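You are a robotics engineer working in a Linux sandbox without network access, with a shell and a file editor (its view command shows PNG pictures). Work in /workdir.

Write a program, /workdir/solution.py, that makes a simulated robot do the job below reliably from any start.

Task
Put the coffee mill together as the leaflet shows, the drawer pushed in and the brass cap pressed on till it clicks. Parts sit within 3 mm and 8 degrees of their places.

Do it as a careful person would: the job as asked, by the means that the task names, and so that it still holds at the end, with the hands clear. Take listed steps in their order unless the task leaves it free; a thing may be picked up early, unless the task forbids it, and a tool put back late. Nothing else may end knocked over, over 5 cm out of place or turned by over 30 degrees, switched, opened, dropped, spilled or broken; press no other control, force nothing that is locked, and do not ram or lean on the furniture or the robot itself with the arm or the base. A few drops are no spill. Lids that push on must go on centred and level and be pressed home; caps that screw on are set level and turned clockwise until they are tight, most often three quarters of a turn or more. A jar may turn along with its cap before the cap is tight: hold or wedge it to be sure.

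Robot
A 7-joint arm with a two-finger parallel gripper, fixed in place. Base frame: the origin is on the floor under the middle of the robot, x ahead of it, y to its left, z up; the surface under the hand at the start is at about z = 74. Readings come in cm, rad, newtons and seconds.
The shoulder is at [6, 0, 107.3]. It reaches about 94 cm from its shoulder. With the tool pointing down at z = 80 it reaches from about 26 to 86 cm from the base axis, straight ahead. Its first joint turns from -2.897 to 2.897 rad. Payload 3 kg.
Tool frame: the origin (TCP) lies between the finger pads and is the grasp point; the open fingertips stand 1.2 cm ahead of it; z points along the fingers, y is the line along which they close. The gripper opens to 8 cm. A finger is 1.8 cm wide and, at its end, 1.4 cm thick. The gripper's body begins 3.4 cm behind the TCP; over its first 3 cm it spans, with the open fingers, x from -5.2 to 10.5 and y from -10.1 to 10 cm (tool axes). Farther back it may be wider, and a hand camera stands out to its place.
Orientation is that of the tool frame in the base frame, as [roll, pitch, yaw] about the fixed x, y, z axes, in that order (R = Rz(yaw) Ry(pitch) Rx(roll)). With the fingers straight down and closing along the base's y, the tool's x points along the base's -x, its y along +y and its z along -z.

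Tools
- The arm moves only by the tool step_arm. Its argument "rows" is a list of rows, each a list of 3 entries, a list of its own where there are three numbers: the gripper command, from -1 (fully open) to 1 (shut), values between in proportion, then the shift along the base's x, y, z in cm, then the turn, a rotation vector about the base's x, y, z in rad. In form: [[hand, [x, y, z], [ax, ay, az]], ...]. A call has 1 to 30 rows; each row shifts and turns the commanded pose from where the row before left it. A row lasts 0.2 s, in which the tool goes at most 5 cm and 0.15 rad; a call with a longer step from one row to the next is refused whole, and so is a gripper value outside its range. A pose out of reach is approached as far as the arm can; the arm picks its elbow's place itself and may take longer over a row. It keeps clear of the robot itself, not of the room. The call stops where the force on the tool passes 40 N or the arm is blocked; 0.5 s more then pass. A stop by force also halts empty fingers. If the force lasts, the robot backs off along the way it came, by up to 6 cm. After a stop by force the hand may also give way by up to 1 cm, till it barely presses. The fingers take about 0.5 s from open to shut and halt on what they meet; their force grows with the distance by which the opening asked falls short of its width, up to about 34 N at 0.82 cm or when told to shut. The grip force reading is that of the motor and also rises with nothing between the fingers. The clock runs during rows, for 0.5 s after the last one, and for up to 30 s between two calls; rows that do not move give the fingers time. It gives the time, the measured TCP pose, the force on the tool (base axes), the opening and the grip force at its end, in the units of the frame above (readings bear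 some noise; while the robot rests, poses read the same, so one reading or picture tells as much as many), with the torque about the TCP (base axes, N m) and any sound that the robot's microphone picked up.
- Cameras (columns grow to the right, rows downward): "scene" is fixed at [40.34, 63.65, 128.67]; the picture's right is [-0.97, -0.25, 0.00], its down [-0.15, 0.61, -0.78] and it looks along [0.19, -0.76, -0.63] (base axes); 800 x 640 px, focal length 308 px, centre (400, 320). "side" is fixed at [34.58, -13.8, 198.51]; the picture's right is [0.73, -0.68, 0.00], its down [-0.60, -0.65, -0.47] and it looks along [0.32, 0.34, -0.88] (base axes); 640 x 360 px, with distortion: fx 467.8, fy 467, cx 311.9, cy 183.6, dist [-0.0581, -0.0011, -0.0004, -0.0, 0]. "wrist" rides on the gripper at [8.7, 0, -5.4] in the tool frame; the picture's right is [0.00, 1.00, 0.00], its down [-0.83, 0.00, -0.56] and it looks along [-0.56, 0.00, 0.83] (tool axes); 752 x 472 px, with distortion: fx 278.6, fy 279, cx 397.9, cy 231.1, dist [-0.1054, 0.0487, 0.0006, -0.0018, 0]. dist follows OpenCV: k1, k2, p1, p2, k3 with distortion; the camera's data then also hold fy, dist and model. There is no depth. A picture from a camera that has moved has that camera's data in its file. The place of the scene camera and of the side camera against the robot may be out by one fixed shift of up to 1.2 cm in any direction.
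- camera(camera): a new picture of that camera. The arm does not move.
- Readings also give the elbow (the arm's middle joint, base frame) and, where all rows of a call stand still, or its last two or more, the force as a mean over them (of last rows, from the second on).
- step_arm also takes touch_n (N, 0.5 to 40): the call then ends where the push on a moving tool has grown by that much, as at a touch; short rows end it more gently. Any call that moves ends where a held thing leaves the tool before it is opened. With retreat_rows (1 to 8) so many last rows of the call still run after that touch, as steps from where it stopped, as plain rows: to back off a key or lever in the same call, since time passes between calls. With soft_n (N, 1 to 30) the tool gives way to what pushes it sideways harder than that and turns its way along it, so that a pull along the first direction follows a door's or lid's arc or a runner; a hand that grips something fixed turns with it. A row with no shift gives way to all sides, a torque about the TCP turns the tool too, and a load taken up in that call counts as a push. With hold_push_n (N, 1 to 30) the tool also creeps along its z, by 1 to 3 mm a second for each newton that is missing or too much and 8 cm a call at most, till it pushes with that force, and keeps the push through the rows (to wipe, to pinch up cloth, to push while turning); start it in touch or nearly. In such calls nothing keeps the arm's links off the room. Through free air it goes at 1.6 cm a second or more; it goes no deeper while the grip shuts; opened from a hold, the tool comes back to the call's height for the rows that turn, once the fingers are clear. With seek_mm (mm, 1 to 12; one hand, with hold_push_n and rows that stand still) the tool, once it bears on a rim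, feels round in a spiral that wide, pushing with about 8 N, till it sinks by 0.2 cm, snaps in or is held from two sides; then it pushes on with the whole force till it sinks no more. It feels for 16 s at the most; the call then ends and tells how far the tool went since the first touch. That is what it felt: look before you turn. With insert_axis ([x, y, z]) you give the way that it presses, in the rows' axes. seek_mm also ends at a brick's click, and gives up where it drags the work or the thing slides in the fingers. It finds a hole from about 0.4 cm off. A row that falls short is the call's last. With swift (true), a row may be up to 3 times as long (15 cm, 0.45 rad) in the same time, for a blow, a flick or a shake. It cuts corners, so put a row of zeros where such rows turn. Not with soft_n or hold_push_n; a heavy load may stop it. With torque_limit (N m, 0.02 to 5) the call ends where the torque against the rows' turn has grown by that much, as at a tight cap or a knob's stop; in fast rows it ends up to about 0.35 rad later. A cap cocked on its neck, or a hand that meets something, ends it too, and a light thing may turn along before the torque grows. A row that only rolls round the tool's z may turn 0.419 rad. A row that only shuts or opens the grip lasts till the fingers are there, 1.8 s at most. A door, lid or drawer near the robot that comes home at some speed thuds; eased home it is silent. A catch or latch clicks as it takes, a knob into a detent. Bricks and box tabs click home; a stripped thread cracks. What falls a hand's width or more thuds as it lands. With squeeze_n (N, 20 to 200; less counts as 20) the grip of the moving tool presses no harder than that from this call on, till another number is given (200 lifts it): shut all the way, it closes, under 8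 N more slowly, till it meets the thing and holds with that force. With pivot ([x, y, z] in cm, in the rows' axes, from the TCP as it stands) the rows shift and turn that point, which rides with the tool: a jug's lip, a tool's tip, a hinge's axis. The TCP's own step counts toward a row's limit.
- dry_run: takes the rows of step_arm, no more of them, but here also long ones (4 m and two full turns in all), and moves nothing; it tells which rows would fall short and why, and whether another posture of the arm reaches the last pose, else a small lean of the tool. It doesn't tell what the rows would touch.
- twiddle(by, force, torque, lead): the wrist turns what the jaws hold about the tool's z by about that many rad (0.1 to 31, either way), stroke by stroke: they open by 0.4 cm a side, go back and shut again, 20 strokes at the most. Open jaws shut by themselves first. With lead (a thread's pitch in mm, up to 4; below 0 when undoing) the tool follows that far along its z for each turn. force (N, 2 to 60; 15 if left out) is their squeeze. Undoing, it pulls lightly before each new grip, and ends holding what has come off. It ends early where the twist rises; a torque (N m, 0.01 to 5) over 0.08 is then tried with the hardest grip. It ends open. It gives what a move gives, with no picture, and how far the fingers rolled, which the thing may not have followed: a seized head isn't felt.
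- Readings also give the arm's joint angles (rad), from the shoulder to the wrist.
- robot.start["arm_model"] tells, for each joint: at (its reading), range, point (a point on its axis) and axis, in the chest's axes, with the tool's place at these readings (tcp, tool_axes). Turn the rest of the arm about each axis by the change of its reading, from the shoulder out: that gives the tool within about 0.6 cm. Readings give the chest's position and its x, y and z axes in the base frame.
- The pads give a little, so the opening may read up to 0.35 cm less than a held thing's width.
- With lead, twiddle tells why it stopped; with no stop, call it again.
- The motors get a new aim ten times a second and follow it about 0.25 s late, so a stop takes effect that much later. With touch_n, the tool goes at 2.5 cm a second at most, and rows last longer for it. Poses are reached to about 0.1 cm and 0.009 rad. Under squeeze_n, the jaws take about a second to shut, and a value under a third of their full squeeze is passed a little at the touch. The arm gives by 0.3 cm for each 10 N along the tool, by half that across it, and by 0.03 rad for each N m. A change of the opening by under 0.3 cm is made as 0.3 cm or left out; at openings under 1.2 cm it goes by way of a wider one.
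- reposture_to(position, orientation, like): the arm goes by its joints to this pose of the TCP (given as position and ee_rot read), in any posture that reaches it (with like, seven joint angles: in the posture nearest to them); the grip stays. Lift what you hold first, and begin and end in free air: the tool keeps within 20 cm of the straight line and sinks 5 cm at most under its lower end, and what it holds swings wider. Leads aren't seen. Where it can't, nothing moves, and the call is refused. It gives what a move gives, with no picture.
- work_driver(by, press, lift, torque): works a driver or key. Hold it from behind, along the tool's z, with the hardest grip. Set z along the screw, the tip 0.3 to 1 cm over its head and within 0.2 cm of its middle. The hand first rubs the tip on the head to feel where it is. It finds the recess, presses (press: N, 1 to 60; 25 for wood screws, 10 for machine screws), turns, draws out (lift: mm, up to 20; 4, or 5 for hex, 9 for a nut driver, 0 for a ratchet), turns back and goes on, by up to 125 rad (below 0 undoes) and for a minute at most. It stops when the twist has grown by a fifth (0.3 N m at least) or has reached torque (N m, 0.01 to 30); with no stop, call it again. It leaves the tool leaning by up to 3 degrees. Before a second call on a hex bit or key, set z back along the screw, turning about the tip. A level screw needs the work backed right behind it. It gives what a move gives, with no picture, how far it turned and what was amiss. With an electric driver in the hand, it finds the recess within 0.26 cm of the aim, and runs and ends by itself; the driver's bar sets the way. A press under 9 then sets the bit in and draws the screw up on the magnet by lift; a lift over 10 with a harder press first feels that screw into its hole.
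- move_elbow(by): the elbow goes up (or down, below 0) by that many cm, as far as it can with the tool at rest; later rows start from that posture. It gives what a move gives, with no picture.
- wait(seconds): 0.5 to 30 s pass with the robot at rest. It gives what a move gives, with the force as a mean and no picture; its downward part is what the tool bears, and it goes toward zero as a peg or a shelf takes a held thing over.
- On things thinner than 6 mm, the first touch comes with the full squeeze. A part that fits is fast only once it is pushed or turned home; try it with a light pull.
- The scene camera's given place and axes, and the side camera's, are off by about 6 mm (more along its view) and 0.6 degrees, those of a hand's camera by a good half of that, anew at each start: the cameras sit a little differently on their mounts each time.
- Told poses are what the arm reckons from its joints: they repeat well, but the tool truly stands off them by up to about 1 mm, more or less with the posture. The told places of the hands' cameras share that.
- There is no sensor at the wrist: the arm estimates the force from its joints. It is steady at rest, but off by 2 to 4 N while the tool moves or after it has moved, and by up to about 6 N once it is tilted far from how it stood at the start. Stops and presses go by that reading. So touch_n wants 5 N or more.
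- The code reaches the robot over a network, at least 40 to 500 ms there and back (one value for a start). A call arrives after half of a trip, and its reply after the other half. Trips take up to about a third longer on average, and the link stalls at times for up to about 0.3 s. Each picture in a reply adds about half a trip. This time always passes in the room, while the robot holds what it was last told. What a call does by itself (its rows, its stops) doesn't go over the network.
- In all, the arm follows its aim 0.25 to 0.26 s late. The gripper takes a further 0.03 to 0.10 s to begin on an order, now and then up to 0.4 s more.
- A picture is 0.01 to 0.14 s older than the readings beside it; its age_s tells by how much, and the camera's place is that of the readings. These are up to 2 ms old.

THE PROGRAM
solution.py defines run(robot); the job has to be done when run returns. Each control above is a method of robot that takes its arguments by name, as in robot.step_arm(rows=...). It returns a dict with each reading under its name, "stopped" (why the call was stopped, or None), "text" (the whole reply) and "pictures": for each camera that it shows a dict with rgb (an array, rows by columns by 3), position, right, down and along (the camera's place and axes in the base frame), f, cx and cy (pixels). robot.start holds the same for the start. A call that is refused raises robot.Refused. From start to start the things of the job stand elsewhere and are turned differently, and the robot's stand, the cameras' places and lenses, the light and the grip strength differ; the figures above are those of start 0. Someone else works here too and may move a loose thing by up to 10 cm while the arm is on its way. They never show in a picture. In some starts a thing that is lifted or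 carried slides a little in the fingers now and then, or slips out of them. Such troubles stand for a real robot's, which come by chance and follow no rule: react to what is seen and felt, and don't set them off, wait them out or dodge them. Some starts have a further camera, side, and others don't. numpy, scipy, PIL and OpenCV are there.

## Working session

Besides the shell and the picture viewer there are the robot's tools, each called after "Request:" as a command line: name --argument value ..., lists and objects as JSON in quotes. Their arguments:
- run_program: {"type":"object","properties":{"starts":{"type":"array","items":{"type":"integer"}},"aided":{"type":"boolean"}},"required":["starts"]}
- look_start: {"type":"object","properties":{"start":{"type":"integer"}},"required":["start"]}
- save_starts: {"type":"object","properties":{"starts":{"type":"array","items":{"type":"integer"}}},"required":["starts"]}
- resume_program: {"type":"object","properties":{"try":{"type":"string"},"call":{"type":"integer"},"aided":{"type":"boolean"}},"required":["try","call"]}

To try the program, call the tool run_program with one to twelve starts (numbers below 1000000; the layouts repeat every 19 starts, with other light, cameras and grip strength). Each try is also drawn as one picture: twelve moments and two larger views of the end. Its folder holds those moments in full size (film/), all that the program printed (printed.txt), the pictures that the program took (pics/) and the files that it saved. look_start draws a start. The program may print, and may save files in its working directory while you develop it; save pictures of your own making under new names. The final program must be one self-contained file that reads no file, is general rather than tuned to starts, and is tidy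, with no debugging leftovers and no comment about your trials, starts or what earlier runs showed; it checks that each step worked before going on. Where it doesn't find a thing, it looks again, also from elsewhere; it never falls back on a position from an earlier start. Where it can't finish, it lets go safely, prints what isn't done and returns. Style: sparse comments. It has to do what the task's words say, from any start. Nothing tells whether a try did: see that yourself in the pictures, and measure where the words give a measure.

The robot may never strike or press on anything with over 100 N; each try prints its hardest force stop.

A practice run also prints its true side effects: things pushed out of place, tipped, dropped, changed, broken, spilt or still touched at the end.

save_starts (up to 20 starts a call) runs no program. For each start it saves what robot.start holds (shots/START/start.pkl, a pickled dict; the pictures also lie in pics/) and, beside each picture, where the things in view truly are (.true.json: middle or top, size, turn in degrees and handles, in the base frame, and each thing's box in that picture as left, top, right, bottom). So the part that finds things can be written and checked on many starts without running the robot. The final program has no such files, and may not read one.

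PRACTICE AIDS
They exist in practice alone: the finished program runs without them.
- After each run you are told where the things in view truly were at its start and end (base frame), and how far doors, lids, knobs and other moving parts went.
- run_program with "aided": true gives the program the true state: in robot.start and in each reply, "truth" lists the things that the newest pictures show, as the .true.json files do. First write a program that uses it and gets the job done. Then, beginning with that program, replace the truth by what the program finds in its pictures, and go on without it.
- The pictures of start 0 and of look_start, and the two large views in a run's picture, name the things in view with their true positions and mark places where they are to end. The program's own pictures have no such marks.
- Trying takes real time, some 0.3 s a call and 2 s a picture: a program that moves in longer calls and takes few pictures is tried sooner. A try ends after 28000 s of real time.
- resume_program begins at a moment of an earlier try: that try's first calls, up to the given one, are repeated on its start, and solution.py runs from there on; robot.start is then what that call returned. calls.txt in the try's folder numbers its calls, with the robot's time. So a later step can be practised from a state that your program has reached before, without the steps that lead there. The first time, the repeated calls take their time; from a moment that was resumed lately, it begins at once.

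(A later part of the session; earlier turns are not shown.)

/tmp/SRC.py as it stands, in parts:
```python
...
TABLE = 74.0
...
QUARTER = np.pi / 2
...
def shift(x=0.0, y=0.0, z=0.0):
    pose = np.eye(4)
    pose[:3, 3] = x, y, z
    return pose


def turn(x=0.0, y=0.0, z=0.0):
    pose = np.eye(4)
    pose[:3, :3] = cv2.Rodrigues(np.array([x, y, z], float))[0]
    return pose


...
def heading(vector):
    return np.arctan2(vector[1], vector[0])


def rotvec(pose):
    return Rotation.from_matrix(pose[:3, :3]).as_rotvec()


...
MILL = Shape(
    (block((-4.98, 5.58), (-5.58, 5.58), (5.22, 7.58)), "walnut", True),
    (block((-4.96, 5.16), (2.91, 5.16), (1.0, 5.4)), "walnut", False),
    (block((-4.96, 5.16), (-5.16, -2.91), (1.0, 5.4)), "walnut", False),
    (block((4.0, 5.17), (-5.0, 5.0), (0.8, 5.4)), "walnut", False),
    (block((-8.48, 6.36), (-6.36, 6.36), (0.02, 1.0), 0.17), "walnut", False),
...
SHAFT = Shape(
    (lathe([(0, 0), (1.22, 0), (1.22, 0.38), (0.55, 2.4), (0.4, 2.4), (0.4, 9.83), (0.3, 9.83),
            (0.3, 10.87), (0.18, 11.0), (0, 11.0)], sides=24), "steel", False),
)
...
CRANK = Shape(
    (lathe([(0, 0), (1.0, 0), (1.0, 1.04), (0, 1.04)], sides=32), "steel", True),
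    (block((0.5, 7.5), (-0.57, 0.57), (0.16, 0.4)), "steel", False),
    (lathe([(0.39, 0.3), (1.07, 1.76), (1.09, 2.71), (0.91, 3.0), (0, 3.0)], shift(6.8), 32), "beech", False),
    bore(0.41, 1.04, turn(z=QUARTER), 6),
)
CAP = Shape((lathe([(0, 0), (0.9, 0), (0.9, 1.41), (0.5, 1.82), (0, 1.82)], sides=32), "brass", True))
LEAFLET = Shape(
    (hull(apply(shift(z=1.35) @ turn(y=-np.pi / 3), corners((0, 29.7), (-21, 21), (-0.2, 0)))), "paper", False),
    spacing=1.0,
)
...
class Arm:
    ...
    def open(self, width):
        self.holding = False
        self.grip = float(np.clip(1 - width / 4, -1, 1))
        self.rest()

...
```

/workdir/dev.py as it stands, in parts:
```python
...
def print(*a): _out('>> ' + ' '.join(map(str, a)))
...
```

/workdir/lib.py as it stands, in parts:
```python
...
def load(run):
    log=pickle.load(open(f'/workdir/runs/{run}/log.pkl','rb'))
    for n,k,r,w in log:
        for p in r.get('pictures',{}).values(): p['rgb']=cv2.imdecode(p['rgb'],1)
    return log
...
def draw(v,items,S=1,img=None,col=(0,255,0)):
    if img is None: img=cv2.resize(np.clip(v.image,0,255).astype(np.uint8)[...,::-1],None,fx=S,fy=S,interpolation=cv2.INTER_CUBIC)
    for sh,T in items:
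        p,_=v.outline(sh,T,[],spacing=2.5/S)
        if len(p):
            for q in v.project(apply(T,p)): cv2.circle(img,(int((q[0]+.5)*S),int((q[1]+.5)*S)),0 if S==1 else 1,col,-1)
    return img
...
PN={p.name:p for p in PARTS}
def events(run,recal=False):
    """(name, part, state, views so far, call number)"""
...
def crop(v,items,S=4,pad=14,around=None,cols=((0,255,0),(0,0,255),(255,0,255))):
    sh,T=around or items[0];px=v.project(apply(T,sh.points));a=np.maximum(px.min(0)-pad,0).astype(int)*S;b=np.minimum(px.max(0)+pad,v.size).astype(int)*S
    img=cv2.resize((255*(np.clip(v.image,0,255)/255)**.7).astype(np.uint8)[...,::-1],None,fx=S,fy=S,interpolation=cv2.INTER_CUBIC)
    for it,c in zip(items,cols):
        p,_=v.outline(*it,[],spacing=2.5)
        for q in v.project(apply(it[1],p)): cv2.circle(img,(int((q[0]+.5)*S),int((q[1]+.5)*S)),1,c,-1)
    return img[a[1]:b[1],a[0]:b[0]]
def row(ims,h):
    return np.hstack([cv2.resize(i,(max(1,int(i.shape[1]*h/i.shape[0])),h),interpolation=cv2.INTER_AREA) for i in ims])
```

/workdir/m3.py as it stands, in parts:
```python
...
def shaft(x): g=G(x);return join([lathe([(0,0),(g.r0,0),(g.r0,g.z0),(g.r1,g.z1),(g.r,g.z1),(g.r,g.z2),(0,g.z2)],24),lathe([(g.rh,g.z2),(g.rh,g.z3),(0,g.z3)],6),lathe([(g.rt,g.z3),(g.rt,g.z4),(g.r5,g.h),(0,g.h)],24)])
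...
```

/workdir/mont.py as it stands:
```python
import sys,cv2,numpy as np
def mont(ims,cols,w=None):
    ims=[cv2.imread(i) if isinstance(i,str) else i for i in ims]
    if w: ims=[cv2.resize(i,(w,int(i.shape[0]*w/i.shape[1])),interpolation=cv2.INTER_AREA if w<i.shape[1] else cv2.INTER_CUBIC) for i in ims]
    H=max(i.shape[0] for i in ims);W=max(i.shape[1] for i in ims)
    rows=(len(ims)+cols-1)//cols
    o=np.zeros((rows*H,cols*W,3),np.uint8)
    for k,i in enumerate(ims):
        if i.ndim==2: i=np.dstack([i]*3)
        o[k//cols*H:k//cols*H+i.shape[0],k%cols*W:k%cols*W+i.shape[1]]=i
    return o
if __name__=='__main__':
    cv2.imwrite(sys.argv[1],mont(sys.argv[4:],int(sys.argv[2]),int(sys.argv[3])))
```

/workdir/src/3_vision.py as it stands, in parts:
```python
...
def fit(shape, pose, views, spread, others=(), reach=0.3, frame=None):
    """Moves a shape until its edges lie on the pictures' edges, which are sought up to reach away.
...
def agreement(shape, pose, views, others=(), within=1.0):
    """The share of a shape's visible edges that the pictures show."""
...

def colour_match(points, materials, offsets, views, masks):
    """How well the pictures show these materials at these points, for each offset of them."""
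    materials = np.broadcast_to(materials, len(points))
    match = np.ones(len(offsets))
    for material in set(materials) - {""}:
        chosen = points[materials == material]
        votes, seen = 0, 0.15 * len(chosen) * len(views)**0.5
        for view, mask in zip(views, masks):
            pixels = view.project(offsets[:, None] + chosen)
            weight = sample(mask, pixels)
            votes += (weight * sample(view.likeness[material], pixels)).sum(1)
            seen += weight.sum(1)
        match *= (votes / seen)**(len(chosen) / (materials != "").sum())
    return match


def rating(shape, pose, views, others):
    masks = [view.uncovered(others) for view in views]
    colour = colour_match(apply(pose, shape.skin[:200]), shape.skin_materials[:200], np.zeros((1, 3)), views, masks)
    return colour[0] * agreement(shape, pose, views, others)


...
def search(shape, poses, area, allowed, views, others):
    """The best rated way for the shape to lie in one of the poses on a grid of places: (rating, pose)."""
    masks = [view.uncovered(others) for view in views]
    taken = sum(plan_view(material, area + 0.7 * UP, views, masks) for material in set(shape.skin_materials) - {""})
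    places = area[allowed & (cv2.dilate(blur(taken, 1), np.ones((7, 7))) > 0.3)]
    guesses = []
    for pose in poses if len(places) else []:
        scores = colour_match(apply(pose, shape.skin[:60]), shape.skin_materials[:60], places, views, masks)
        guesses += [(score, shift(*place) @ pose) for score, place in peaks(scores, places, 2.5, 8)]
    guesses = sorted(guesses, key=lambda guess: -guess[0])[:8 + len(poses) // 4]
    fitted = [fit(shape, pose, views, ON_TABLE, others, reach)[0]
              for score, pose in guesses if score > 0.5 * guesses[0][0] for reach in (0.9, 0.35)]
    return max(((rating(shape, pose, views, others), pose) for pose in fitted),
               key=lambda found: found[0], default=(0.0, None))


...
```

View /workdir/v/a.png

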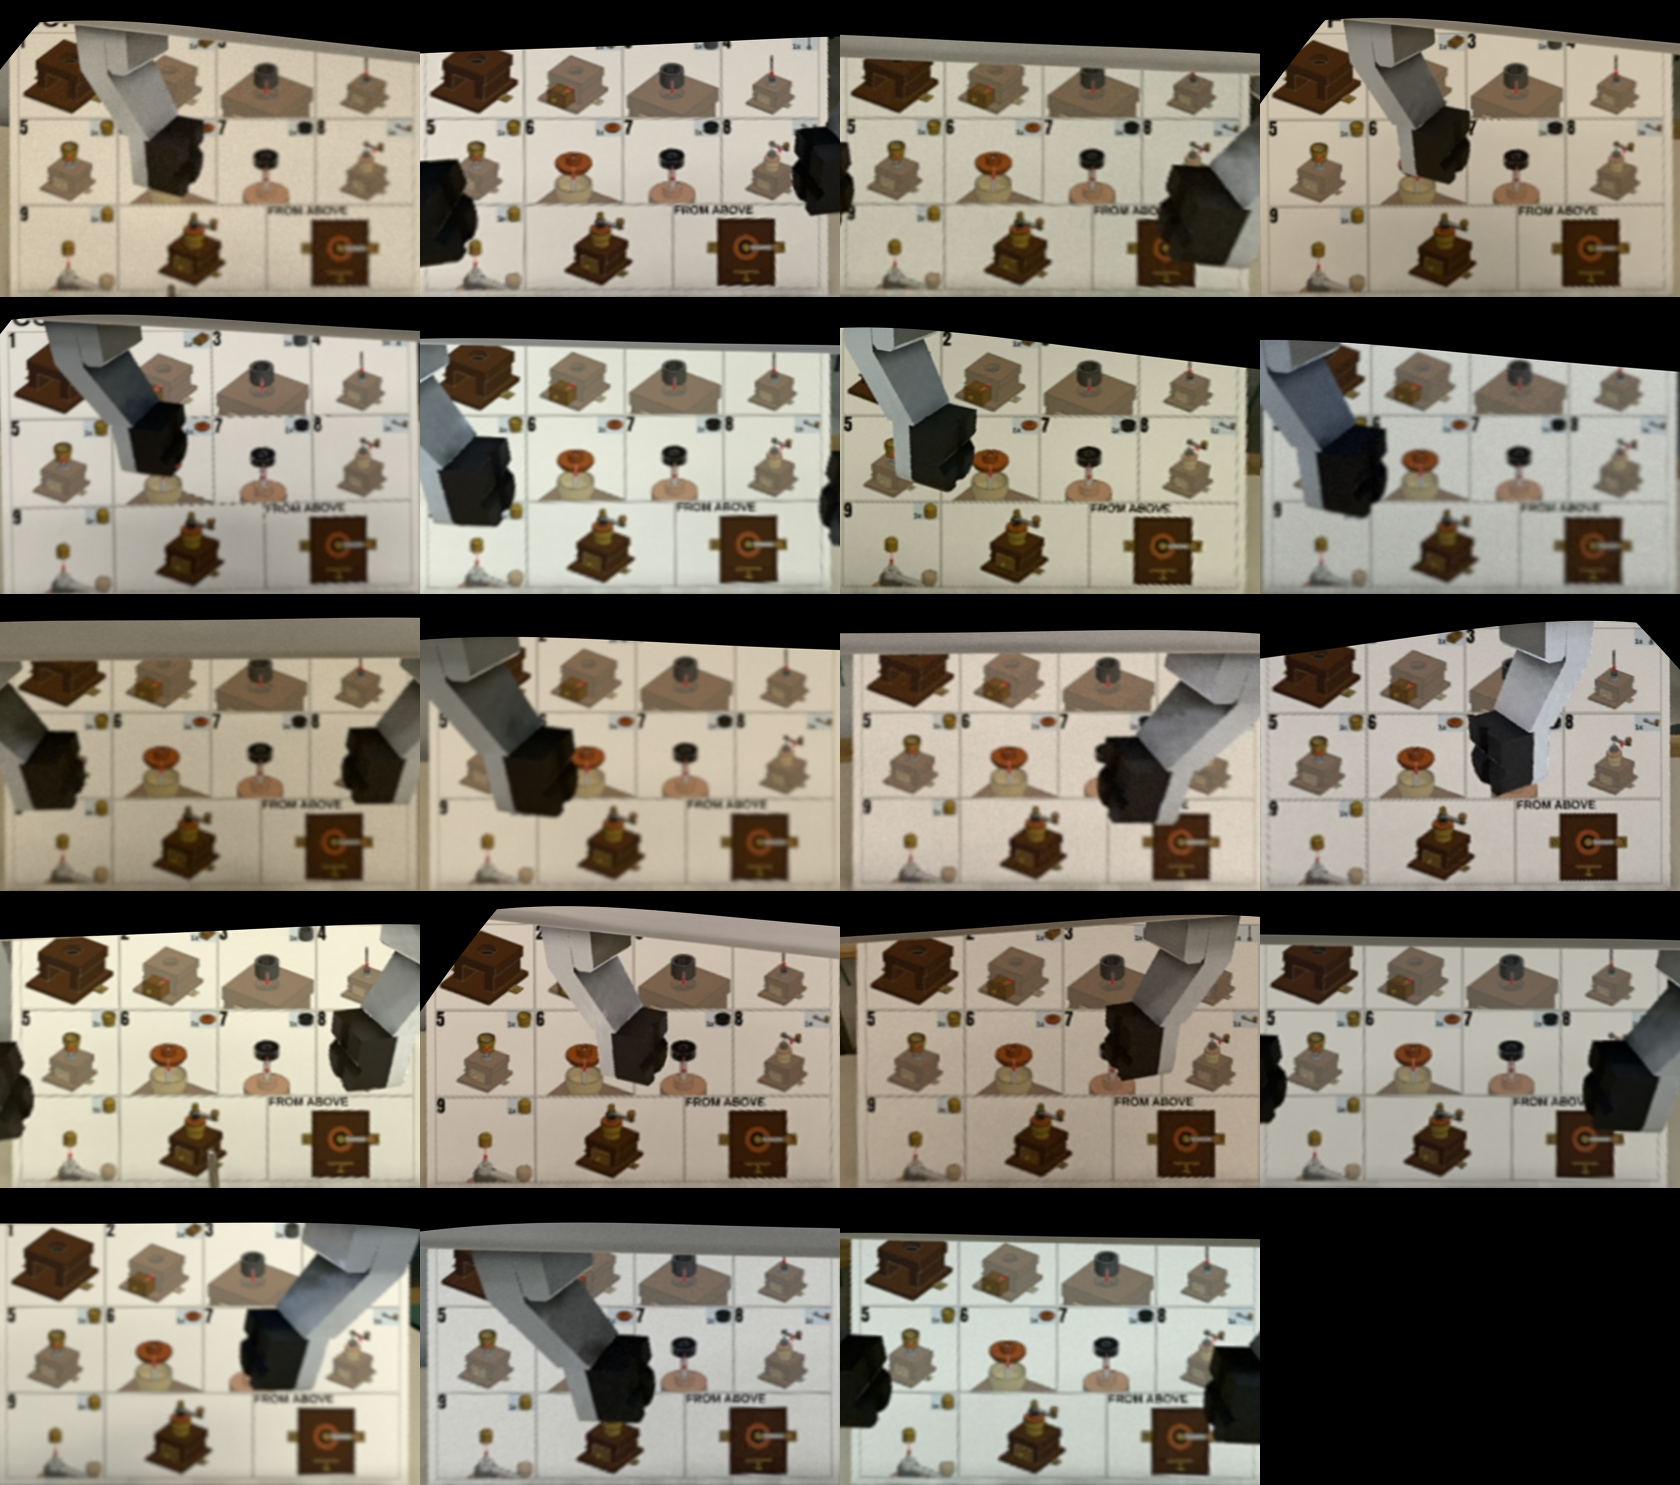

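```bash
cd /workdir && python - <<'E'
import re
s=open('src/3_vision.py').read()
s=s.replace('''def colour_match(points''','''def best_of(rated):
    return max(rated, key=lambda found: found[0], default=(0.0, None))


def best_fit(shape, starts, views, spread, others, frame=None):
    """Of the fits from several starting poses, the one that the views bear out best: (agreement, pose)."""
    fits = [fit(shape, start, views, spread, others, reach, frame)[0] for start in starts for reach in (0.15, 0.4)]
    return best_of((agreement(shape, pose, views, others), pose) for pose in fits)


def colour_match(points''')
s=s.replace('''    return max(((rating(shape, pose, views, others), pose) for pose in fitted),
               key=lambda found: found[0], default=(0.0, None))''','''    return best_of((rating(shape, pose, views, others), pose) for pose in fitted)''')
open('src/3_vision.py','w').write(s)
E
cat > tfol2.py <<'E'
from lib import *
import time
def things(st,*wo): return [(MILL,st['mill']),(LEAFLET,st['leaflet'])]+[(PN[k].shape,T) for k,T in st['poses'].items() if k not in wo]
def fr(v): return shift(*v.tool[:3, 3]) @ turn(z=heading(v.tool[:, 1]) - QUARTER)
def d(v,a,b):
    F=fr(v);e=inv(F)@b@inv(a)@F
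    return '(%5.2f %5.2f %5.1f %4.1f)'%(e[0,3],e[2,3],np.degrees(rotvec(e)[1]),np.degrees(rotvec(e)[2]))
for run in sorted(glob.glob('runs/'+sys.argv[1]+'*')):
    run=run[5:];ev=events(run);print(run)
    for n,p,st,V,i in ev:
        if n=='pick' and p not in st['poses']:
            part=PN[p];v=V[-1];o=things(st,p);P0=v.tool@st['held']
            P0[2,3]=TABLE
            yaw=0 if part.round else .1
            s1,P1=best_fit(part.shape,[P0],V[-3:-1],(.4,.4,.1,0,0,yaw),o)
            P1=P1.copy();P1[:3,3]-=((P1-P0)[:3,3]@v.tool[:3,1])*v.tool[:3,1]
            s2,P2=best_fit(part.shape,[P1],[v],(.1,0,0,0,0,yaw/2),o,fr(v))
            s3,P3=best_fit(part.shape,[P2],[v],(.3,.01,.3,.002,.1,yaw),o,fr(v))
            held=inv(v.tool)@P2
            line='%-10s z%5.2f %.2f x:%s %.2f free:%s %.2f'%(p,P1[2,3]-74,s1,d(v,P1,P2),s2,d(v,P2,P3),s3)
        if n=='follow':
            v=V[-1];o=things(st,p);P=v.tool@held;F=fr(v)
            s0=agreement(part.shape,P,[v],o);t=time.time()
            starts=[F@shift(z=z)@turn(y=y)@inv(F)@P for z in (0,-.4) for y in (0,-.15,.15)]
            s4,P4=best_fit(part.shape,starts,[v],(.3,.01,.3,.002,.1,yaw),o,F)
            print(line,'| %.2f -> %.2f %s %.1fs'%(s0,s4,d(v,P,P4),time.time()-t))
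E
python tfol2.py 018
```

```text
018_start12
burr shaft z 0.09 0.79 x:(-0.00 -0.00   0.0 -0.0) 0.61 free:(-0.27  0.08  -1.7 -0.0) 0.68 | 0.64 -> 0.71 ( 0.01 -0.01  -0.2 -0.0) 0.3s
crank      z 0.03 0.77 x:(-0.09  0.00  -0.0  5.0) 0.28 free:(-0.28  0.40  -5.9 -1.5) 0.33 | 0.32 -> 0.45 (-0.14  0.04 -10.7 -0.5) 0.2s
drawer     z 0.01 0.93 x:(-0.00  0.00   0.0  0.0) 0.79 free:(-0.00  0.00  -0.0 -0.0) 0.78 | 0.88 -> 0.90 ( 0.00  0.01  -0.2 -0.0) 0.5s
ring burr  z 0.08 0.86 x:( 0.03  0.00   0.0  0.0) 0.83 free:(-0.02  0.02  -0.0  0.0) 0.81 | 0.86 -> 0.87 (-0.02  0.02   0.0  0.0) 0.3s
burr shaft z 0.13 0.73 x:( 0.01  0.00   0.0  0.0) 0.68 free:( 0.11 -0.07   0.5  0.0) 0.70 | 0.73 -> 0.80 (-0.11  0.02  -1.2 -0.0) 0.3s
hopper     z 0.07 0.97 x:(-0.02  0.00  -0.0  0.0) 0.96 free:(-0.00  0.03  -0.0  0.0) 0.99 | 0.87 -> 0.89 (-0.01  0.03   0.3  0.0) 0.5s
cover      z 0.06 0.91 x:( 0.01  0.00   0.0  0.0) 0.93 free:(-0.01  0.04  -0.0  0.0) 0.94 | 0.92 -> 0.92 (-0.01  0.03   0.0  0.0) 0.4s
collar     z 0.06 0.69 x:(-0.00 -0.00  -0.0 -0.0) 0.60 free:(-0.02  0.01  -0.3  0.0) 0.60 | 0.78 -> 0.78 (-0.00  0.00  -0.1  0.0) 0.3s
crank      z 0.07 0.83 x:(-0.04 -0.00  -0.0  0.7) 0.73 free:(-0.01  0.02  -0.3 -0.1) 0.83 | 0.81 -> 0.89 (-0.00  0.03   0.2 -0.2) 0.5s
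cap        z-0.00 0.92 x:( 0.03  0.00  -0.0  0.0) 0.87 free:(-0.08  0.06  -0.5  0.0) 0.89 | 0.87 -> 0.88 (-0.06  0.04  -0.2  0.0) 0.2s
018_start13
cover      z 0.03 0.83 x:(-0.02  0.00   0.0 -0.0) 0.85 free:(-0.00  0.00  -0.1  0.0) 0.87 | 0.86 -> 0.89 (-0.01  0.00  -0.1  0.0) 0.3s
drawer     z 0.08 0.89 x:(-0.02  0.00  -0.0 -0.0) 0.77 free:( 0.03 -0.02  -0.1 -0.1) 0.84 | 0.86 -> 0.92 ( 0.03 -0.02  -0.1 -0.1) 0.5s
ring burr  z 0.07 0.88 x:(-0.01  0.00   0.0  0.0) 0.86 free:(-0.00  0.00  -0.2  0.0) 0.85 | 0.76 -> 0.77 ( 0.01 -0.01  -0.3 -0.0) 0.3s
burr shaft z 0.10 0.80 x:( 0.00  0.00  -0.0  0.0) 0.76 free:(-0.07  0.04  -0.4 -0.0) 0.77 | 0.68 -> 0.82 (-0.20  0.11  -1.9  0.0) 0.3s
hopper     z 0.11 0.91 x:( 0.04  0.00  -0.0 -0.0) 0.95 free:( 0.00 -0.02  -0.3 -0.0) 0.95 | 0.82 -> 0.84 ( 0.00 -0.02  -0.1  0.0) 0.5s
cover      z 0.09 0.96 x:( 0.01 -0.00  -0.0 -0.0) 0.96 free:(-0.01 -0.00  -0.3 -0.0) 0.96 | 0.96 -> 0.97 (-0.00 -0.03  -0.2  0.0) 0.4s
collar     z 0.08 0.72 x:( 0.02  0.00   0.0 -0.0) 0.53 free:(-0.03  0.02  -0.3  0.0) 0.53 | 0.55 -> 0.59 (-0.04  0.03   0.1 -0.0) 0.3s
crank      z 0.06 0.75 x:( 0.07 -0.00  -0.0  0.9) 0.74 free:(-0.17  0.08   0.2 -0.0) 0.77 | 0.77 -> 0.83 (-0.12  0.05   0.3 -0.4) 0.3s
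cap        z 0.01 0.91 x:( 0.03  0.00  -0.0  0.0) 0.86 free:(-0.07  0.05  -0.5  0.0) 0.87 | 0.86 -> 0.90 (-0.06  0.05  -0.8  0.0) 0.3s
018_start16
cap        z 0.05 0.91 x:(-0.01  0.00   0.0  0.0) 0.85 free:( 0.01 -0.01   0.1  0.0) 0.84 | 0.84 -> 0.82 (-0.04  0.02   0.7  0.0) 0.2s
drawer     z 0.08 0.91 x:(-0.02  0.00  -0.0  0.0) 0.77 free:(-0.01  0.01  -0.2 -0.0) 0.79 | 0.66 -> 0.76 (-0.01  0.04  -0.2  0.0) 0.5s
ring burr  z 0.02 0.83 x:( 0.05  0.00  -0.0 -0.0) 0.72 free:(-0.07  0.06  -0.1 -0.0) 0.77 | 0.62 -> 0.69 (-0.09  0.06   0.1  0.0) 0.3s
burr shaft z 0.06 0.75 x:(-0.00 -0.00   0.0 -0.0) 0.60 free:(-0.10  0.10  -0.2 -0.0) 0.64 | 0.75 -> 0.78 (-0.12  0.08  -0.7  0.0) 0.3s
hopper     z 0.05 0.89 x:( 0.02  0.00   0.0  0.0) 0.95 free:(-0.01  0.04  -0.2  0.0) 0.96 | 0.78 -> 0.74 (-0.02  0.02  -1.8 -0.0) 0.5s
cover      z 0.07 0.82 x:(-0.01  0.00   0.0 -0.0) 0.91 free:(-0.02  0.07  -0.3 -0.0) 0.95 | 0.93 -> 0.94 (-0.01  0.07   0.3 -0.0) 0.4s
collar     z 0.03 0.66 x:( 0.05  0.00   0.0  0.0) 0.47 free:(-0.03  0.02  -0.7 -0.0) 0.47 | 0.48 -> 0.49 ( 0.00 -0.01  -0.9 -0.0) 0.3s
crank      z-0.03 0.67 x:( 0.12  0.00  -0.0 -0.7) 0.48 free:(-0.27  0.18  -0.9  0.1) 0.79 | 0.69 -> 0.86 (-0.19  0.12  -0.8  0.1) 0.3s
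cap        z 0.03 0.90 x:( 0.00  0.00  -0.0  0.0) 0.91 free:(-0.03  0.02  -0.2  0.0) 0.91 | 0.82 -> 0.85 ( 0.00 -0.00  -0.3 -0.0) 0.2s
018_start5
ring burr  z 0.04 0.94 x:( 0.05  0.00  -0.0 -0.0) 0.68 free:(-0.03  0.02  -0.0 -0.0) 0.84 | 0.68 -> 0.82 (-0.02  0.01  -0.2  0.0) 0.3s
drawer     z 0.08 0.89 x:(-0.02 -0.00  -0.0 -0.4) 0.61 free:( 0.01 -0.03  -0.0  0.4) 0.83 | 0.61 -> 0.80 (-0.00 -0.02   0.2  0.5) 0.5s
ring burr  z 0.05 0.90 x:(-0.03  0.00  -0.0  0.0) 0.72 free:(-0.00  0.00  -0.1  0.0) 0.81 | 0.60 -> 0.74 (-0.02  0.02   0.0 -0.0) 0.3s
burr shaft z 0.04 0.82 x:( 0.00  0.00  -0.0  0.0) 0.52 free:(-0.20  0.12  -1.0 -0.0) 0.70 | 0.42 -> 0.75 (-0.34  0.16  -2.1 -0.0) 0.3s
hopper     z 0.05 0.89 x:( 0.00 -0.00  -0.0  0.0) 0.71 free:(-0.01  0.01  -0.2 -0.0) 0.98 | 0.59 -> 0.88 (-0.01  0.01  -0.3 -0.0) 0.4s
cover      z 0.04 0.90 x:(-0.00  0.00  -0.0  0.0) 0.88 free:(-0.01  0.01  -0.3  0.0) 0.91 | 0.90 -> 0.95 (-0.01  0.00  -0.1 -0.0) 0.4s
collar     z 0.05 0.75 x:(-0.02 -0.00   0.0 -0.0) 0.54 free:(-0.02  0.02   0.5  0.0) 0.56 | 0.57 -> 0.65 ( 0.02 -0.01   0.0 -0.0) 0.3s
crank      z 0.09 0.82 x:(-0.04  0.00  -0.0  0.8) 0.80 free:( 0.01 -0.00  -0.1  0.1) 0.83 | 0.68 -> 0.89 (-0.01  0.01  -0.1  0.4) 0.4s
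cap        z 0.02 0.86 x:( 0.01 -0.00  -0.0 -0.0) 0.71 free:(-0.07  0.07  -0.1 -0.0) 0.84 | 0.79 -> 0.88 (-0.03  0.02   0.4 -0.0) 0.3s
018_start6
drawer     z 0.02 0.95 x:( 0.02  0.00   0.0 -0.3) 0.43 free:(-0.06  0.06  -0.1  0.3) 0.79 | 0.53 -> 0.89 (-0.05  0.06  -0.2  0.3) 0.5s
ring burr  z 0.06 0.90 x:( 0.05  0.00   0.0  0.0) 0.71 free:(-0.02  0.02  -0.0  0.0) 0.77 | 0.79 -> 0.90 (-0.02  0.02   0.0  0.0) 0.3s
burr shaft z 0.08 0.74 x:( 0.01  0.00  -0.0 -0.0) 0.57 free:(-0.03  0.13   0.2  0.0) 0.59 | 0.70 -> 0.77 (-0.24  0.11  -1.7  0.0) 0.3s
hopper     z 0.07 0.92 x:( 0.01  0.00  -0.0 -0.0) 0.66 free:(-0.00 -0.01  -0.2 -0.0) 0.96 | 0.55 -> 0.89 (-0.00 -0.01  -0.1 -0.0) 0.5s
cover      z 0.06 0.90 x:(-0.03  0.00  -0.0  0.0) 0.90 free:(-0.02  0.01  -0.4 -0.0) 0.95 | 0.80 -> 0.89 (-0.01  0.02  -0.1  0.0) 0.4s
collar     z 0.14 0.88 x:(-0.05  0.00   0.0 -0.0) 0.73 free:( 0.03 -0.02   0.5  0.0) 0.81 | 0.69 -> 0.81 ( 0.04 -0.03   0.6 -0.0) 0.3s
crank      z 0.09 0.81 x:(-0.04  0.00  -0.0 -0.2) 0.74 free:( 0.01 -0.01  -0.1 -0.1) 0.77 | 0.75 -> 0.90 (-0.01 -0.01  -0.0  0.0) 0.4s
cap        z 0.05 0.90 x:( 0.01  0.00  -0.0  0.0) 0.82 free:(-0.06  0.04   0.1  0.0) 0.82 | 0.84 -> 0.86 (-0.03  0.02  -0.4  0.0) 0.2s
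018_start9
drawer     z 0.09 0.91 x:(-0.03  0.00  -0.0 -0.3) 0.59 free:( 0.00 -0.01   0.1  0.3) 0.77 | 0.61 -> 0.78 (-0.00 -0.00   0.1  0.3) 0.5s
ring burr  z 0.07 0.88 x:(-0.05 -0.00  -0.0 -0.0) 0.69 free:( 0.00 -0.00  -0.1  0.0) 0.73 | 0.55 -> 0.59 (-0.03  0.02   0.3  0.0) 0.3s
burr shaft z-0.02 0.78 x:( 0.04  0.00  -0.0  0.0) 0.48 free:(-0.09  0.14  -0.1  0.0) 0.68 | 0.45 -> 0.79 (-0.18  0.16  -0.7 -0.0) 0.3s
hopper     z 0.09 0.90 x:( 0.01  0.00   0.0  0.0) 0.82 free:(-0.01  0.04  -0.1 -0.0) 0.94 | 0.36 -> 0.80 (-0.05  0.02   0.7 -0.0) 0.5s
cover      z 0.07 0.79 x:(-0.03  0.00   0.0  0.0) 0.71 free:(-0.02  0.04  -0.5 -0.0) 0.77 | 0.68 -> 0.77 (-0.02 -0.01   0.2  0.0) 0.4s
collar     z 0.04 0.70 x:( 0.13  0.00  -0.0 -0.0) 0.46 free:(-0.08  0.06  -0.1 -0.0) 0.51 | 0.51 -> 0.57 (-0.05  0.04  -0.2 -0.0) 0.3s
crank      z 0.12 0.85 x:( 0.01 -0.00   0.0 -0.5) 0.50 free:(-0.01  0.05   0.0  0.0) 0.65 | 0.45 -> 0.84 (-0.07  0.00  -4.5  0.2) 0.4s
```

```bash
cd /workdir && cat > t5.py <<'E'
from lib import *
ev=events('018_start12');ims=[]
for n,p,st,V,i in ev:
    if p=='crank' and n in('pick','follow') and len(ims)<2:
        v=V[-1];ims.append(draw(v,[(CRANK,v.tool@st['held'])]))
cv2.imwrite('v/a.png',np.hstack(ims))
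E
python t5.py; grep -n "crank" runs/018_start12/trace.txt | cut -c1-220 | head -20
```

```text
6:#22-22 search(crank (V V V V V V V V V)) -> (65.44 3.30 74.00)
11:#26-26 locate(crank (V)) -> (0.56 [65.40 3.26 74.00|0.0 0.0 42.3])
18:#40-40 next_move(drawer) -> (crank [70.44 7.90 76.88|180.0 -22.0 -0.0] [35.46 11.44 74.00|0.0 0.0 -90.0] False)
20:#45-45 locate(crank (V)) -> (0.40 [65.42 3.26 74.00|0.0 0.0 43.1])
21:#47-47 locate(crank (V V) 0.10) -> (0.29 [65.45 3.27 74.05|0.0 0.0 42.8])
22:#40-53 pick(crank [70.44 7.90 76.88|180.0 -22.0 -0.0]) -> True held [-5.48 4.78 0.93|-164.3 -15.2 -46.9]
23:#56-56 follow(crank V) -> None held [-5.48 4.78 0.93|-164.3 -15.2 -46.9]
24:#53-59 put_down(crank [35.46 11.44 74.00|0.0 0.0 -90.0]) -> None
78:#160-160 locate(crank (V)) -> (0.41 [35.75 11.61 74.00|0.0 0.0 -93.5])
114:#236-236 next_move(crank) -> (crank [35.46 11.44 75.65|-180.0 -32.0 -90.0] [56.45 11.02 88.89|0.0 0.0 -90.0] True)
115:#240-240 locate(crank (V)) -> (0.38 [35.71 11.47 74.00|0.0 0.0 -92.9])
116:#240-240 locate(crank (V)) -> (0.38 [35.71 11.47 74.00|0.0 0.0 -92.9])
117:#242-242 locate(crank (V V) 0.10) -> (0.42 [35.71 11.47 74.07|0.0 0.0 -93.0])
118:#236-248 pick(crank [35.46 11.44 75.65|-180.0 -32.0 -90.0]) -> True held [-0.85 0.01 1.30|179.7 -31.9 -0.0]
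119:#252-252 follow(crank V) -> None held [-0.85 0.01 1.30|179.7 -31.9 -0.0]
126:#256-261 engage_crank([-0.00 0.00 14.90|0.0 0.0 -90.0]) -> 0.02
128:>> crank [ 0.12 -0.06  0.11] [0.008 0.05  0.002] 0.9
129:#262-266 check_seat(crank) -> None
130:>> The crank is in place.
```

View /workdir/v/a.png

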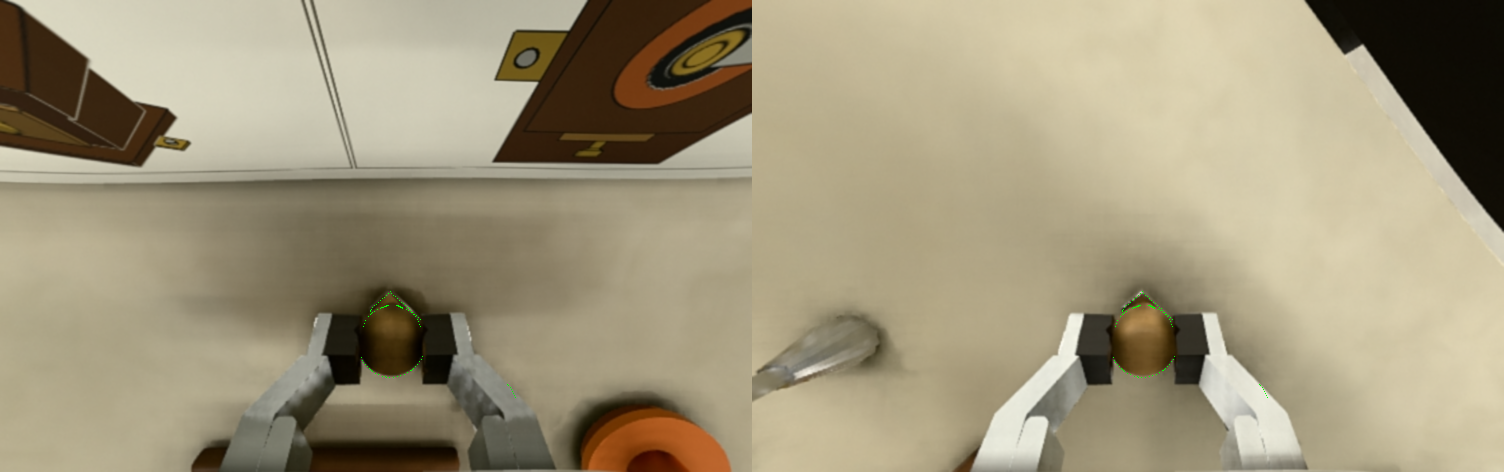

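```bash
cd /workdir && cat > ttip.py <<'E'
from lib import *
def things(st,*wo): return [(MILL,st['mill']),(LEAFLET,st['leaflet'])]+[(PN[k].shape,T) for k,T in st['poses'].items() if k not in wo]
rows=[]
for run in sorted(glob.glob('runs/'+sys.argv[1]+'*')):
    run=run[5:];ev=events(run);print(run);ims=[];log=[e for e in load(run) if e[0]!='note']
    for n,p,st,V,i in ev:
        if n=='check_seat': prev=V[-2:]
        if n=='follow' and p in('crank','cap','collar') and len(st['fitted'])>4:
            v=V[-1];M=st['mill'];o=things(st,'burr shaft')+[(PN[p].shape,v.tool@st['held'])]
            P=M@shaft.seat@shift(z=.1)
            s,Q=best_fit(SHAFT,[P],[v],(.1,.1,0,0,0,0),o)
            s2,Q2=best_fit(SHAFT,[P],prev+[v],(.1,.1,.05,0,0,0),o)
            top=PN[st['fitted'][-1]];s3,Q3=best_fit(top.shape,[M@top.seat],[v],(.1,.1,.03,0,0,0 if top.round else .05),things(st,top.name)+[(PN[p].shape,v.tool@st['held'])])
            tr=[t['centre'] for t in v.truth if t['name']=='burr shaft']
            print('  ',p,'one',(Q-P)[:3,3].round(2),round(s,2),'three',(Q2-P)[:3,3].round(2),round(s2,2),top,(Q3-M@top.seat)[:3,3].round(2),round(s3,2),'truth',tr and (tr[0][:2]-M[:2,3]).round(2),end=' ')
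            ims.append(crop(v,[(SHAFT,Q)],around=(CAP,M@shift(z=15.6)),S=5))
        if n=='insert' and p in('crank','cap','collar',''):
            if len(st['fitted'])>4:
                r=log[i][2];T=shift(*r['position']);T[:3,:3]=Rotation.from_euler('xyz',r['ee_rot']).as_matrix()
                print('went in at',((T@st['held'])-st['mill'])[:2,3].round(2))
    if len(ims)==3: rows.append(cv2.resize(row(ims,300),(800,300)))
cv2.imwrite('v/a.png',np.vstack([np.hstack(rows[i:i+2]) for i in (0,2)]))
E
python ttip.py 018
```

```text
018_start12
   collar one [-0.02  0.    0.  ] 0.63 three [-0.02  0.   -0.  ] 0.61 cover [-0.08  0.04 -0.01] 0.78 truth [-0.02 -0.01] went in at [-0.01  0.05]
   crank one [0. 0. 0.] 0.0 three [-0.    0.06 -0.02] 0.71 collar [-0.02  0.04  0.  ] 0.75 truth [ 0.05 -0.02] went in at [ 0.   -0.01]
   cap one [-0.07 -0.17  0.  ] 0.5 three [-0.04 -0.16 -0.04] 0.61 crank [ 0.04 -0.08 -0.  ] 0.44 truth [-0.03 -0.12] went in at [ 0.06 -0.08]
018_start13
   collar one [ 0.05 -0.01  0.  ] 0.62 three [ 0.04 -0.01  0.  ] 0.65 cover [-0.02 -0.04 -0.01] 0.82 truth [-0.02  0.  ] went in at [0.05 0.03]
   crank one [0.04 0.01 0.  ] 0.57 three [ 0.04 -0.03 -0.03] 0.72 collar [0.05 0.04 0.02] 0.77 truth [-0.01 -0.02] went in at [ 0.06 -0.03]
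   cap one [0.1  0.03 0.  ] 0.58 three [ 0.07 -0.15  0.04] 0.65 crank [ 0.11  0.3  -0.03] 0.47 truth [ 0.09 -0.18] went in at [ 0.13 -0.14]
018_start16
   collar one [ 0.07 -0.04  0.  ] 0.67 three [ 0.08 -0.03  0.  ] 0.67 cover [ 0.03 -0.04 -0.  ] 0.43 truth [ 0.08 -0.05] went in at [ 0.02 -0.  ]
   crank one [-0.05  0.01  0.  ] 0.59 three [-0.06  0.01  0.  ] 0.65 collar [-0.03 -0.01  0.01] 0.73 truth [-0.02  0.04] went in at [ 0.04 -0.01]
   cap one [-0.17  0.03  0.  ] 0.58 three [-0.17  0.03 -0.01] 0.6 crank [-0.05  0.17  0.  ] 0.52 truth [-0.14  0.12] went in at [0.04 0.  ]
018_start5
   collar one [-0.    0.01  0.  ] 0.72 three [ 0.  0. -0.] 0.7 cover [-0.05  0.04 -0.02] 0.82 truth [-0.02 -0.04] went in at [-0.03 -0.01]
   crank one [0. 0. 0.] 0.0 three [ 0.04 -0.04  0.01] 0.72 collar [-0.    0.03  0.02] 0.81 truth [ 0.   -0.07] went in at [ 0.06 -0.1 ]
   cap one [0.   0.05 0.  ] 0.41 three [-0.05  0.02 -0.01] 0.44 crank [ 0.03  0.09 -0.05] 0.52 truth [-0.13  0.02] went in at [0.07 0.02]
018_start6
   collar one [0.   0.01 0.  ] 0.77 three [0.   0.01 0.  ] 0.77 cover [ 0.   -0.04  0.01] 0.79 truth [0.01 0.08] went in at [-0.01 -0.  ]
   crank one [0. 0. 0.] 0.0 three [ 0.03 -0.03  0.01] 0.68 collar [-0.05 -0.05  0.01] 0.78 truth [0.03 0.04] went in at [ 0.03 -0.04]
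   cap one [-0.01 -0.05  0.  ] 0.65 three [ 0.   -0.05 -0.01] 0.81 crank [-0.03 -0.24  0.02] 0.63 truth [0.03 0.01] went in at [0.03 0.07]
018_start9
   collar one [ 0.05 -0.03  0.  ] 0.69 three [ 0.03 -0.04 -0.  ] 0.66 cover [ 0.04 -0.06 -0.  ] 0.6 truth [-0.03 -0.  ] went in at [-0.04  0.03]
   crank one [0. 0. 0.] 0.0 three [-0.02  0.03 -0.  ] 0.61 collar [-0.08 -0.06  0.02] 0.81 truth [-0.   -0.01] went in at [0.28 0.03]
```

View /workdir/v/a.png

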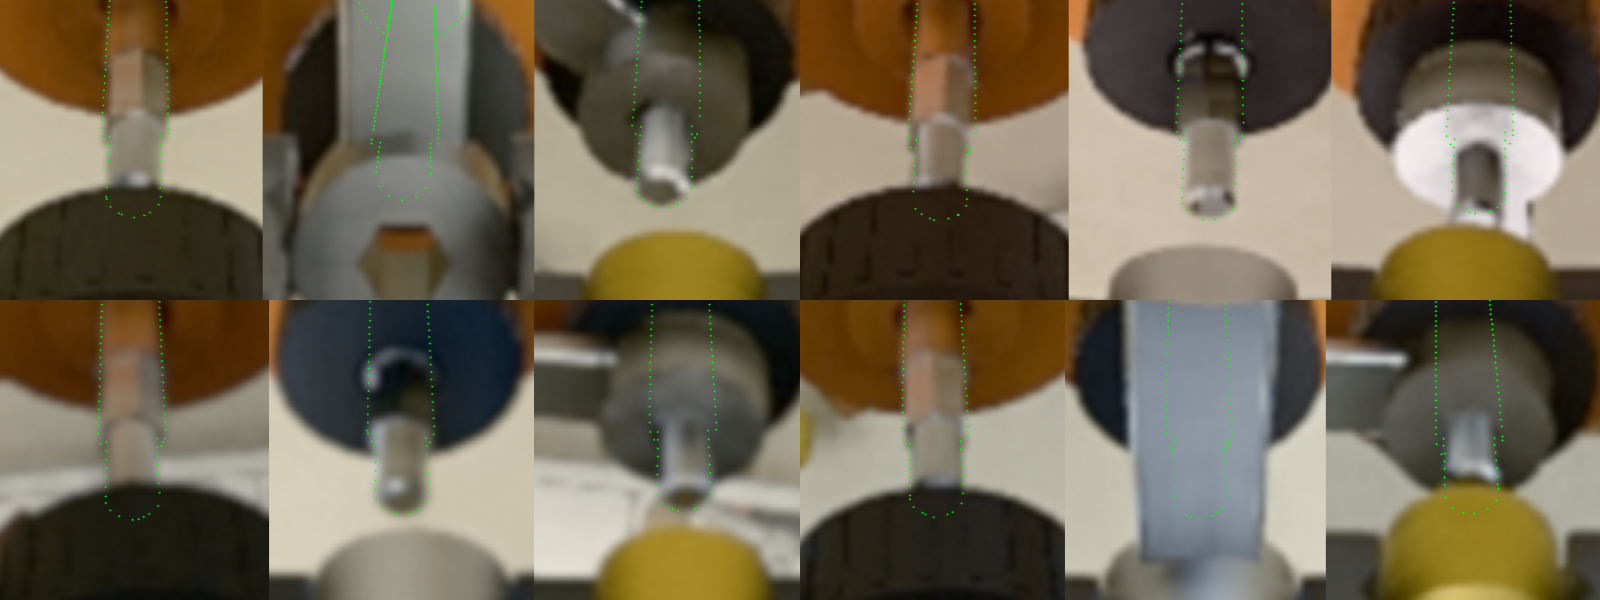

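```bash
cd /workdir && cat calls.py; grep -n "insert\|engage\|press" runs/018_start6/trace.txt | cut -c1-60 | tail -4; python calls.py 018_start6 196 250 | cut -c1-250
```

```text
from lib import *
log=load(sys.argv[1]);a,b=(int(sys.argv[2]),int(sys.argv[3])) if len(sys.argv)>2 else (0,9999)
i=0
for n,k,r,w in log[1:]:
    if n!='note': i+=1
    if not a<=i<=b: continue
    if 'position' in r: print(i,n,len(k.get('rows',[])),{x:y for x,y in k.items() if x!='rows'},r['position'],r['contact_force'],r['opening'],*( [r['joint angles'],r['elbow']] if 'J' in sys.argv else []),[l[:150] for l in r["text"].split("\n") if not l.startswith(("clock","position","ee_rot","contact_f","wrist_t","opening","grasp_f","joint a","elbow:","chest","joints allow","stops so"))],w.replace('_rows<','')[:40])
    elif n=='note': print('   note',k[0])
    else: print(i,n,w[:40])
98:#192-196 insert([56.45 -23.94 90.26|-179.8 -0.1 -89.4] (-
103:#196-201 engage_crank([0.00 0.00 14.90|0.0 0.0 -90.0]) -
115:#223-227 insert([56.47 -24.00 91.60|-179.8 -0.0 90.5] (-
117:#228-236 press_cap() -> None
196 step_arm 23 {'touch_n': 6.0} [56.47, -23.98, 91.34] [-2.1, -1.7, -0.4] 1.92 ["stopped in row 16: the force on the tool changed by as much as was asked; the commanded pose now lies on the row's line, as far along as the tool got"] move<insert<g<st
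   note insert
197 step_arm 16 {'hold_push_n': 4} [56.44, -24.0, 91.36] [-0.5, -0.6, 3.5] 1.92 [] move<engage_crank<g<stack<handle<assembl
198 step_arm 30 {'hold_push_n': 4} [56.42, -23.97, 90.35] [-0.5, -0.7, 1.2] 1.92 [] move<engage_crank<g<stack<handle<assembl
199 step_arm 1 {'hold_push_n': 4} [56.45, -24.02, 90.35] [-1.4, -1.5, 4.9] 1.92 [] move<engage_crank<g<stack<handle<assembl
200 step_arm 20 {'hold_push_n': 4} [56.48, -23.97, 90.35] [-2.9, -1.3, 3.8] 1.92 [] move<engage_crank<g<stack<handle<assembl
201 step_arm 5 {'hold_push_n': 4} [56.46, -23.99, 90.35] [-2.4, -0.1, 4.2] 1.92 [] move<engage_crank<g<stack<handle<assembl
   note engage_crank
202 step_arm 2 {} [56.45, -23.99, 90.35] [-0.6, -1.0, -2.7] 3.26 ['mean force: [-0.59, -1.04, -2.63]'] rest<open<release<stack<handle<assemble
203 step_arm 5 {} [56.47, -23.97, 93.03] [-1.5, -1.2, -2.7] 3.26 ['mean force: [-1.59, -1.18, -2.61]'] move<check_seat<g<stack<handle<assemble
204 camera picture<look<check_seat<g<stack<handle<a
205 step_arm 7 {} [56.39, -23.95, 99.08] [-0.6, -1.6, -2.5] 3.26 ['mean force: [-0.76, -1.42, -2.59]'] move<check_seat<g<stack<handle<assemble
206 camera picture<look<check_seat<g<stack<handle<a
   note locate_mill
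   note check_seat
207 step_arm 11 {} [56.43, -19.55, 95.02] [-1.5, -0.6, -2.5] 3.26 [] move<travel<go<pick<g<handle<assemble
208 step_arm 10 {} [56.34, -14.68, 88.96] [-2.5, -2.0, -2.6] 3.26 [] move<travel<go<pick<g<handle<assemble
209 step_arm 10 {} [56.5, -10.76, 83.49] [-1.3, -1.0, -1.9] 3.26 [] move<travel<go<pick<g<handle<assemble
210 step_arm 2 {} [56.46, -10.75, 83.5] [-1.4, -0.8, -1.8] 3.26 ['mean force: [-1.46, -0.8, -1.83]'] rest<open<pick<g<handle<assemble
211 camera picture<look<pick<g<handle<assemble
   note locate
   note locate
212 step_arm 6 {} [56.31, -10.75, 78.48] [-1.2, -1.8, -2.2] 3.26 ['mean force: [-1.16, -1.55, -2.2]'] move<pick<g<handle<assemble
213 camera picture<look<pick<g<handle<assemble
   note locate
214 step_arm 8 {'touch_n': 8} [56.35, -10.8, 75.52] [-2.3, -1.4, -2.1] 3.26 [] move<pick<g<handle<assemble
215 step_arm 1 {} [56.46, -10.69, 75.56] [-2.8, -2.0, -3.1] 3.26 [] move<settle<pick<g<handle<assemble
216 step_arm 1 {} [56.35, -10.82, 75.56] [-2.6, -0.7, -2.7] 3.26 [] move<settle<pick<g<handle<assemble
217 step_arm 1 {} [56.34, -10.72, 75.53] [-1.1, -1.3, -0.7] 3.26 [] move<settle<pick<g<handle<assemble
218 step_arm 3 {} [56.35, -10.72, 75.52] [-1.2, -1.3, -0.7] 1.7 ['mean force: [-1.19, -1.25, -0.65]'] shut<pick<g<handle<assemble
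219 camera picture<pick<g<handle<assemble
   note pick
220 step_arm 7 {} [56.34, -16.02, 89.54] [-1.7, -0.7, -3.7] 1.7 [] move<travel<go<carry<stack<handle<assemb
221 step_arm 7 {} [56.55, -23.99, 93.76] [0.1, -1.0, -0.5] 1.7 [] move<travel<go<carry<stack<handle<assemb
222 step_arm 2 {} [56.5, -23.98, 93.71] [-0.4, -1.2, -1.0] 1.7 ['mean force: [-0.36, -1.22, -0.85]'] rest<aim<stack<handle<assemble
223 camera picture<aim<stack<handle<assemble
   note follow
   note locate_mill
224 step_arm 1 {} [56.53, -24.0, 92.88] [-0.2, -3.3, -1.5] 1.7 [] move<settle<insert<g<stack<handle<assemb
225 step_arm 1 {} [56.45, -23.98, 92.87] [-0.5, -3.0, -1.9] 1.7 [] move<settle<insert<g<stack<handle<assemb
226 step_arm 1 {} [56.45, -23.96, 92.82] [0.0, -2.3, -1.8] 1.7 [] move<settle<insert<g<stack<handle<assemb
227 step_arm 13 {'touch_n': 6.0} [56.5, -23.93, 91.78] [-0.3, -1.5, 0.5] 1.7 ["stopped in row 13: the force on the tool changed by as much as was asked; the commanded pose now lies on the row's line, as far along as the tool got"] move<insert<g<stack
   note insert
228 step_arm 2 {} [56.5, -23.93, 91.77] [-0.2, -1.4, -0.1] 3.0 ['mean force: [-0.16, -1.48, 0.04]'] rest<open<release<stack<handle<assemble
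229 step_arm 3 {} [56.43, -23.97, 94.8] [0.1, -1.2, -1.2] 3.0 [] move<press_cap<g<stack<handle<assemble
230 step_arm 2 {} [56.43, -23.98, 94.79] [0.0, -1.2, -1.1] 0.0 ['mean force: [0.04, -1.23, -1.15]'] rest<open<press_cap<g<stack<handle<assem
231 step_arm 2 {} [56.6, -24.02, 93.98] [-1.4, -0.9, -1.5] 0.0 [] move<press_cap<g<stack<handle<assemble
232 step_arm 1 {} [56.4, -23.88, 93.73] [-1.6, -1.6, -0.8] 0.0 [] move<settle<press_cap<g<stack<handle<ass
233 step_arm 1 {} [56.5, -23.97, 93.72] [-0.8, -1.2, -2.0] 0.0 [] move<settle<press_cap<g<stack<handle<ass
234 step_arm 1 {} [56.51, -23.99, 93.85] [-0.7, -0.3, -2.2] 0.0 [] move<settle<press_cap<g<stack<handle<ass
235 step_arm 25 {'touch_n': 14} [56.63, -24.01, 93.25] [-1.6, -0.2, 0.4] 0.0 ["stopped in row 14: the force on the tool changed by as much as was asked; the commanded pose now lies on the row's line, as far along as the tool got"] move<press_cap<g<st
236 step_arm 19 {'touch_n': 22} [56.63, -24.04, 93.13] [-2.1, -0.6, 0.2] 0.0 ['heard: snap', "stopped in row 15: the force on the tool changed by as much as was asked; the commanded pose now lies on the row's line, as far along as the tool got"] move
   note press_cap
237 step_arm 5 {} [56.51, -24.01, 96.11] [-1.5, -1.1, -2.6] 0.0 ['mean force: [-1.27, -1.04, -2.45]'] move<check_seat<g<stack<handle<assemble
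238 camera picture<look<check_seat<g<stack<handle<a
239 step_arm 7 {} [56.47, -24.0, 102.12] [-1.7, -0.6, -2.8] 0.0 ['mean force: [-1.86, -0.61, -3.02]'] move<check_seat<g<stack<handle<assemble
240 camera picture<look<check_seat<g<stack<handle<a
   note locate_mill
   note check_seat
```

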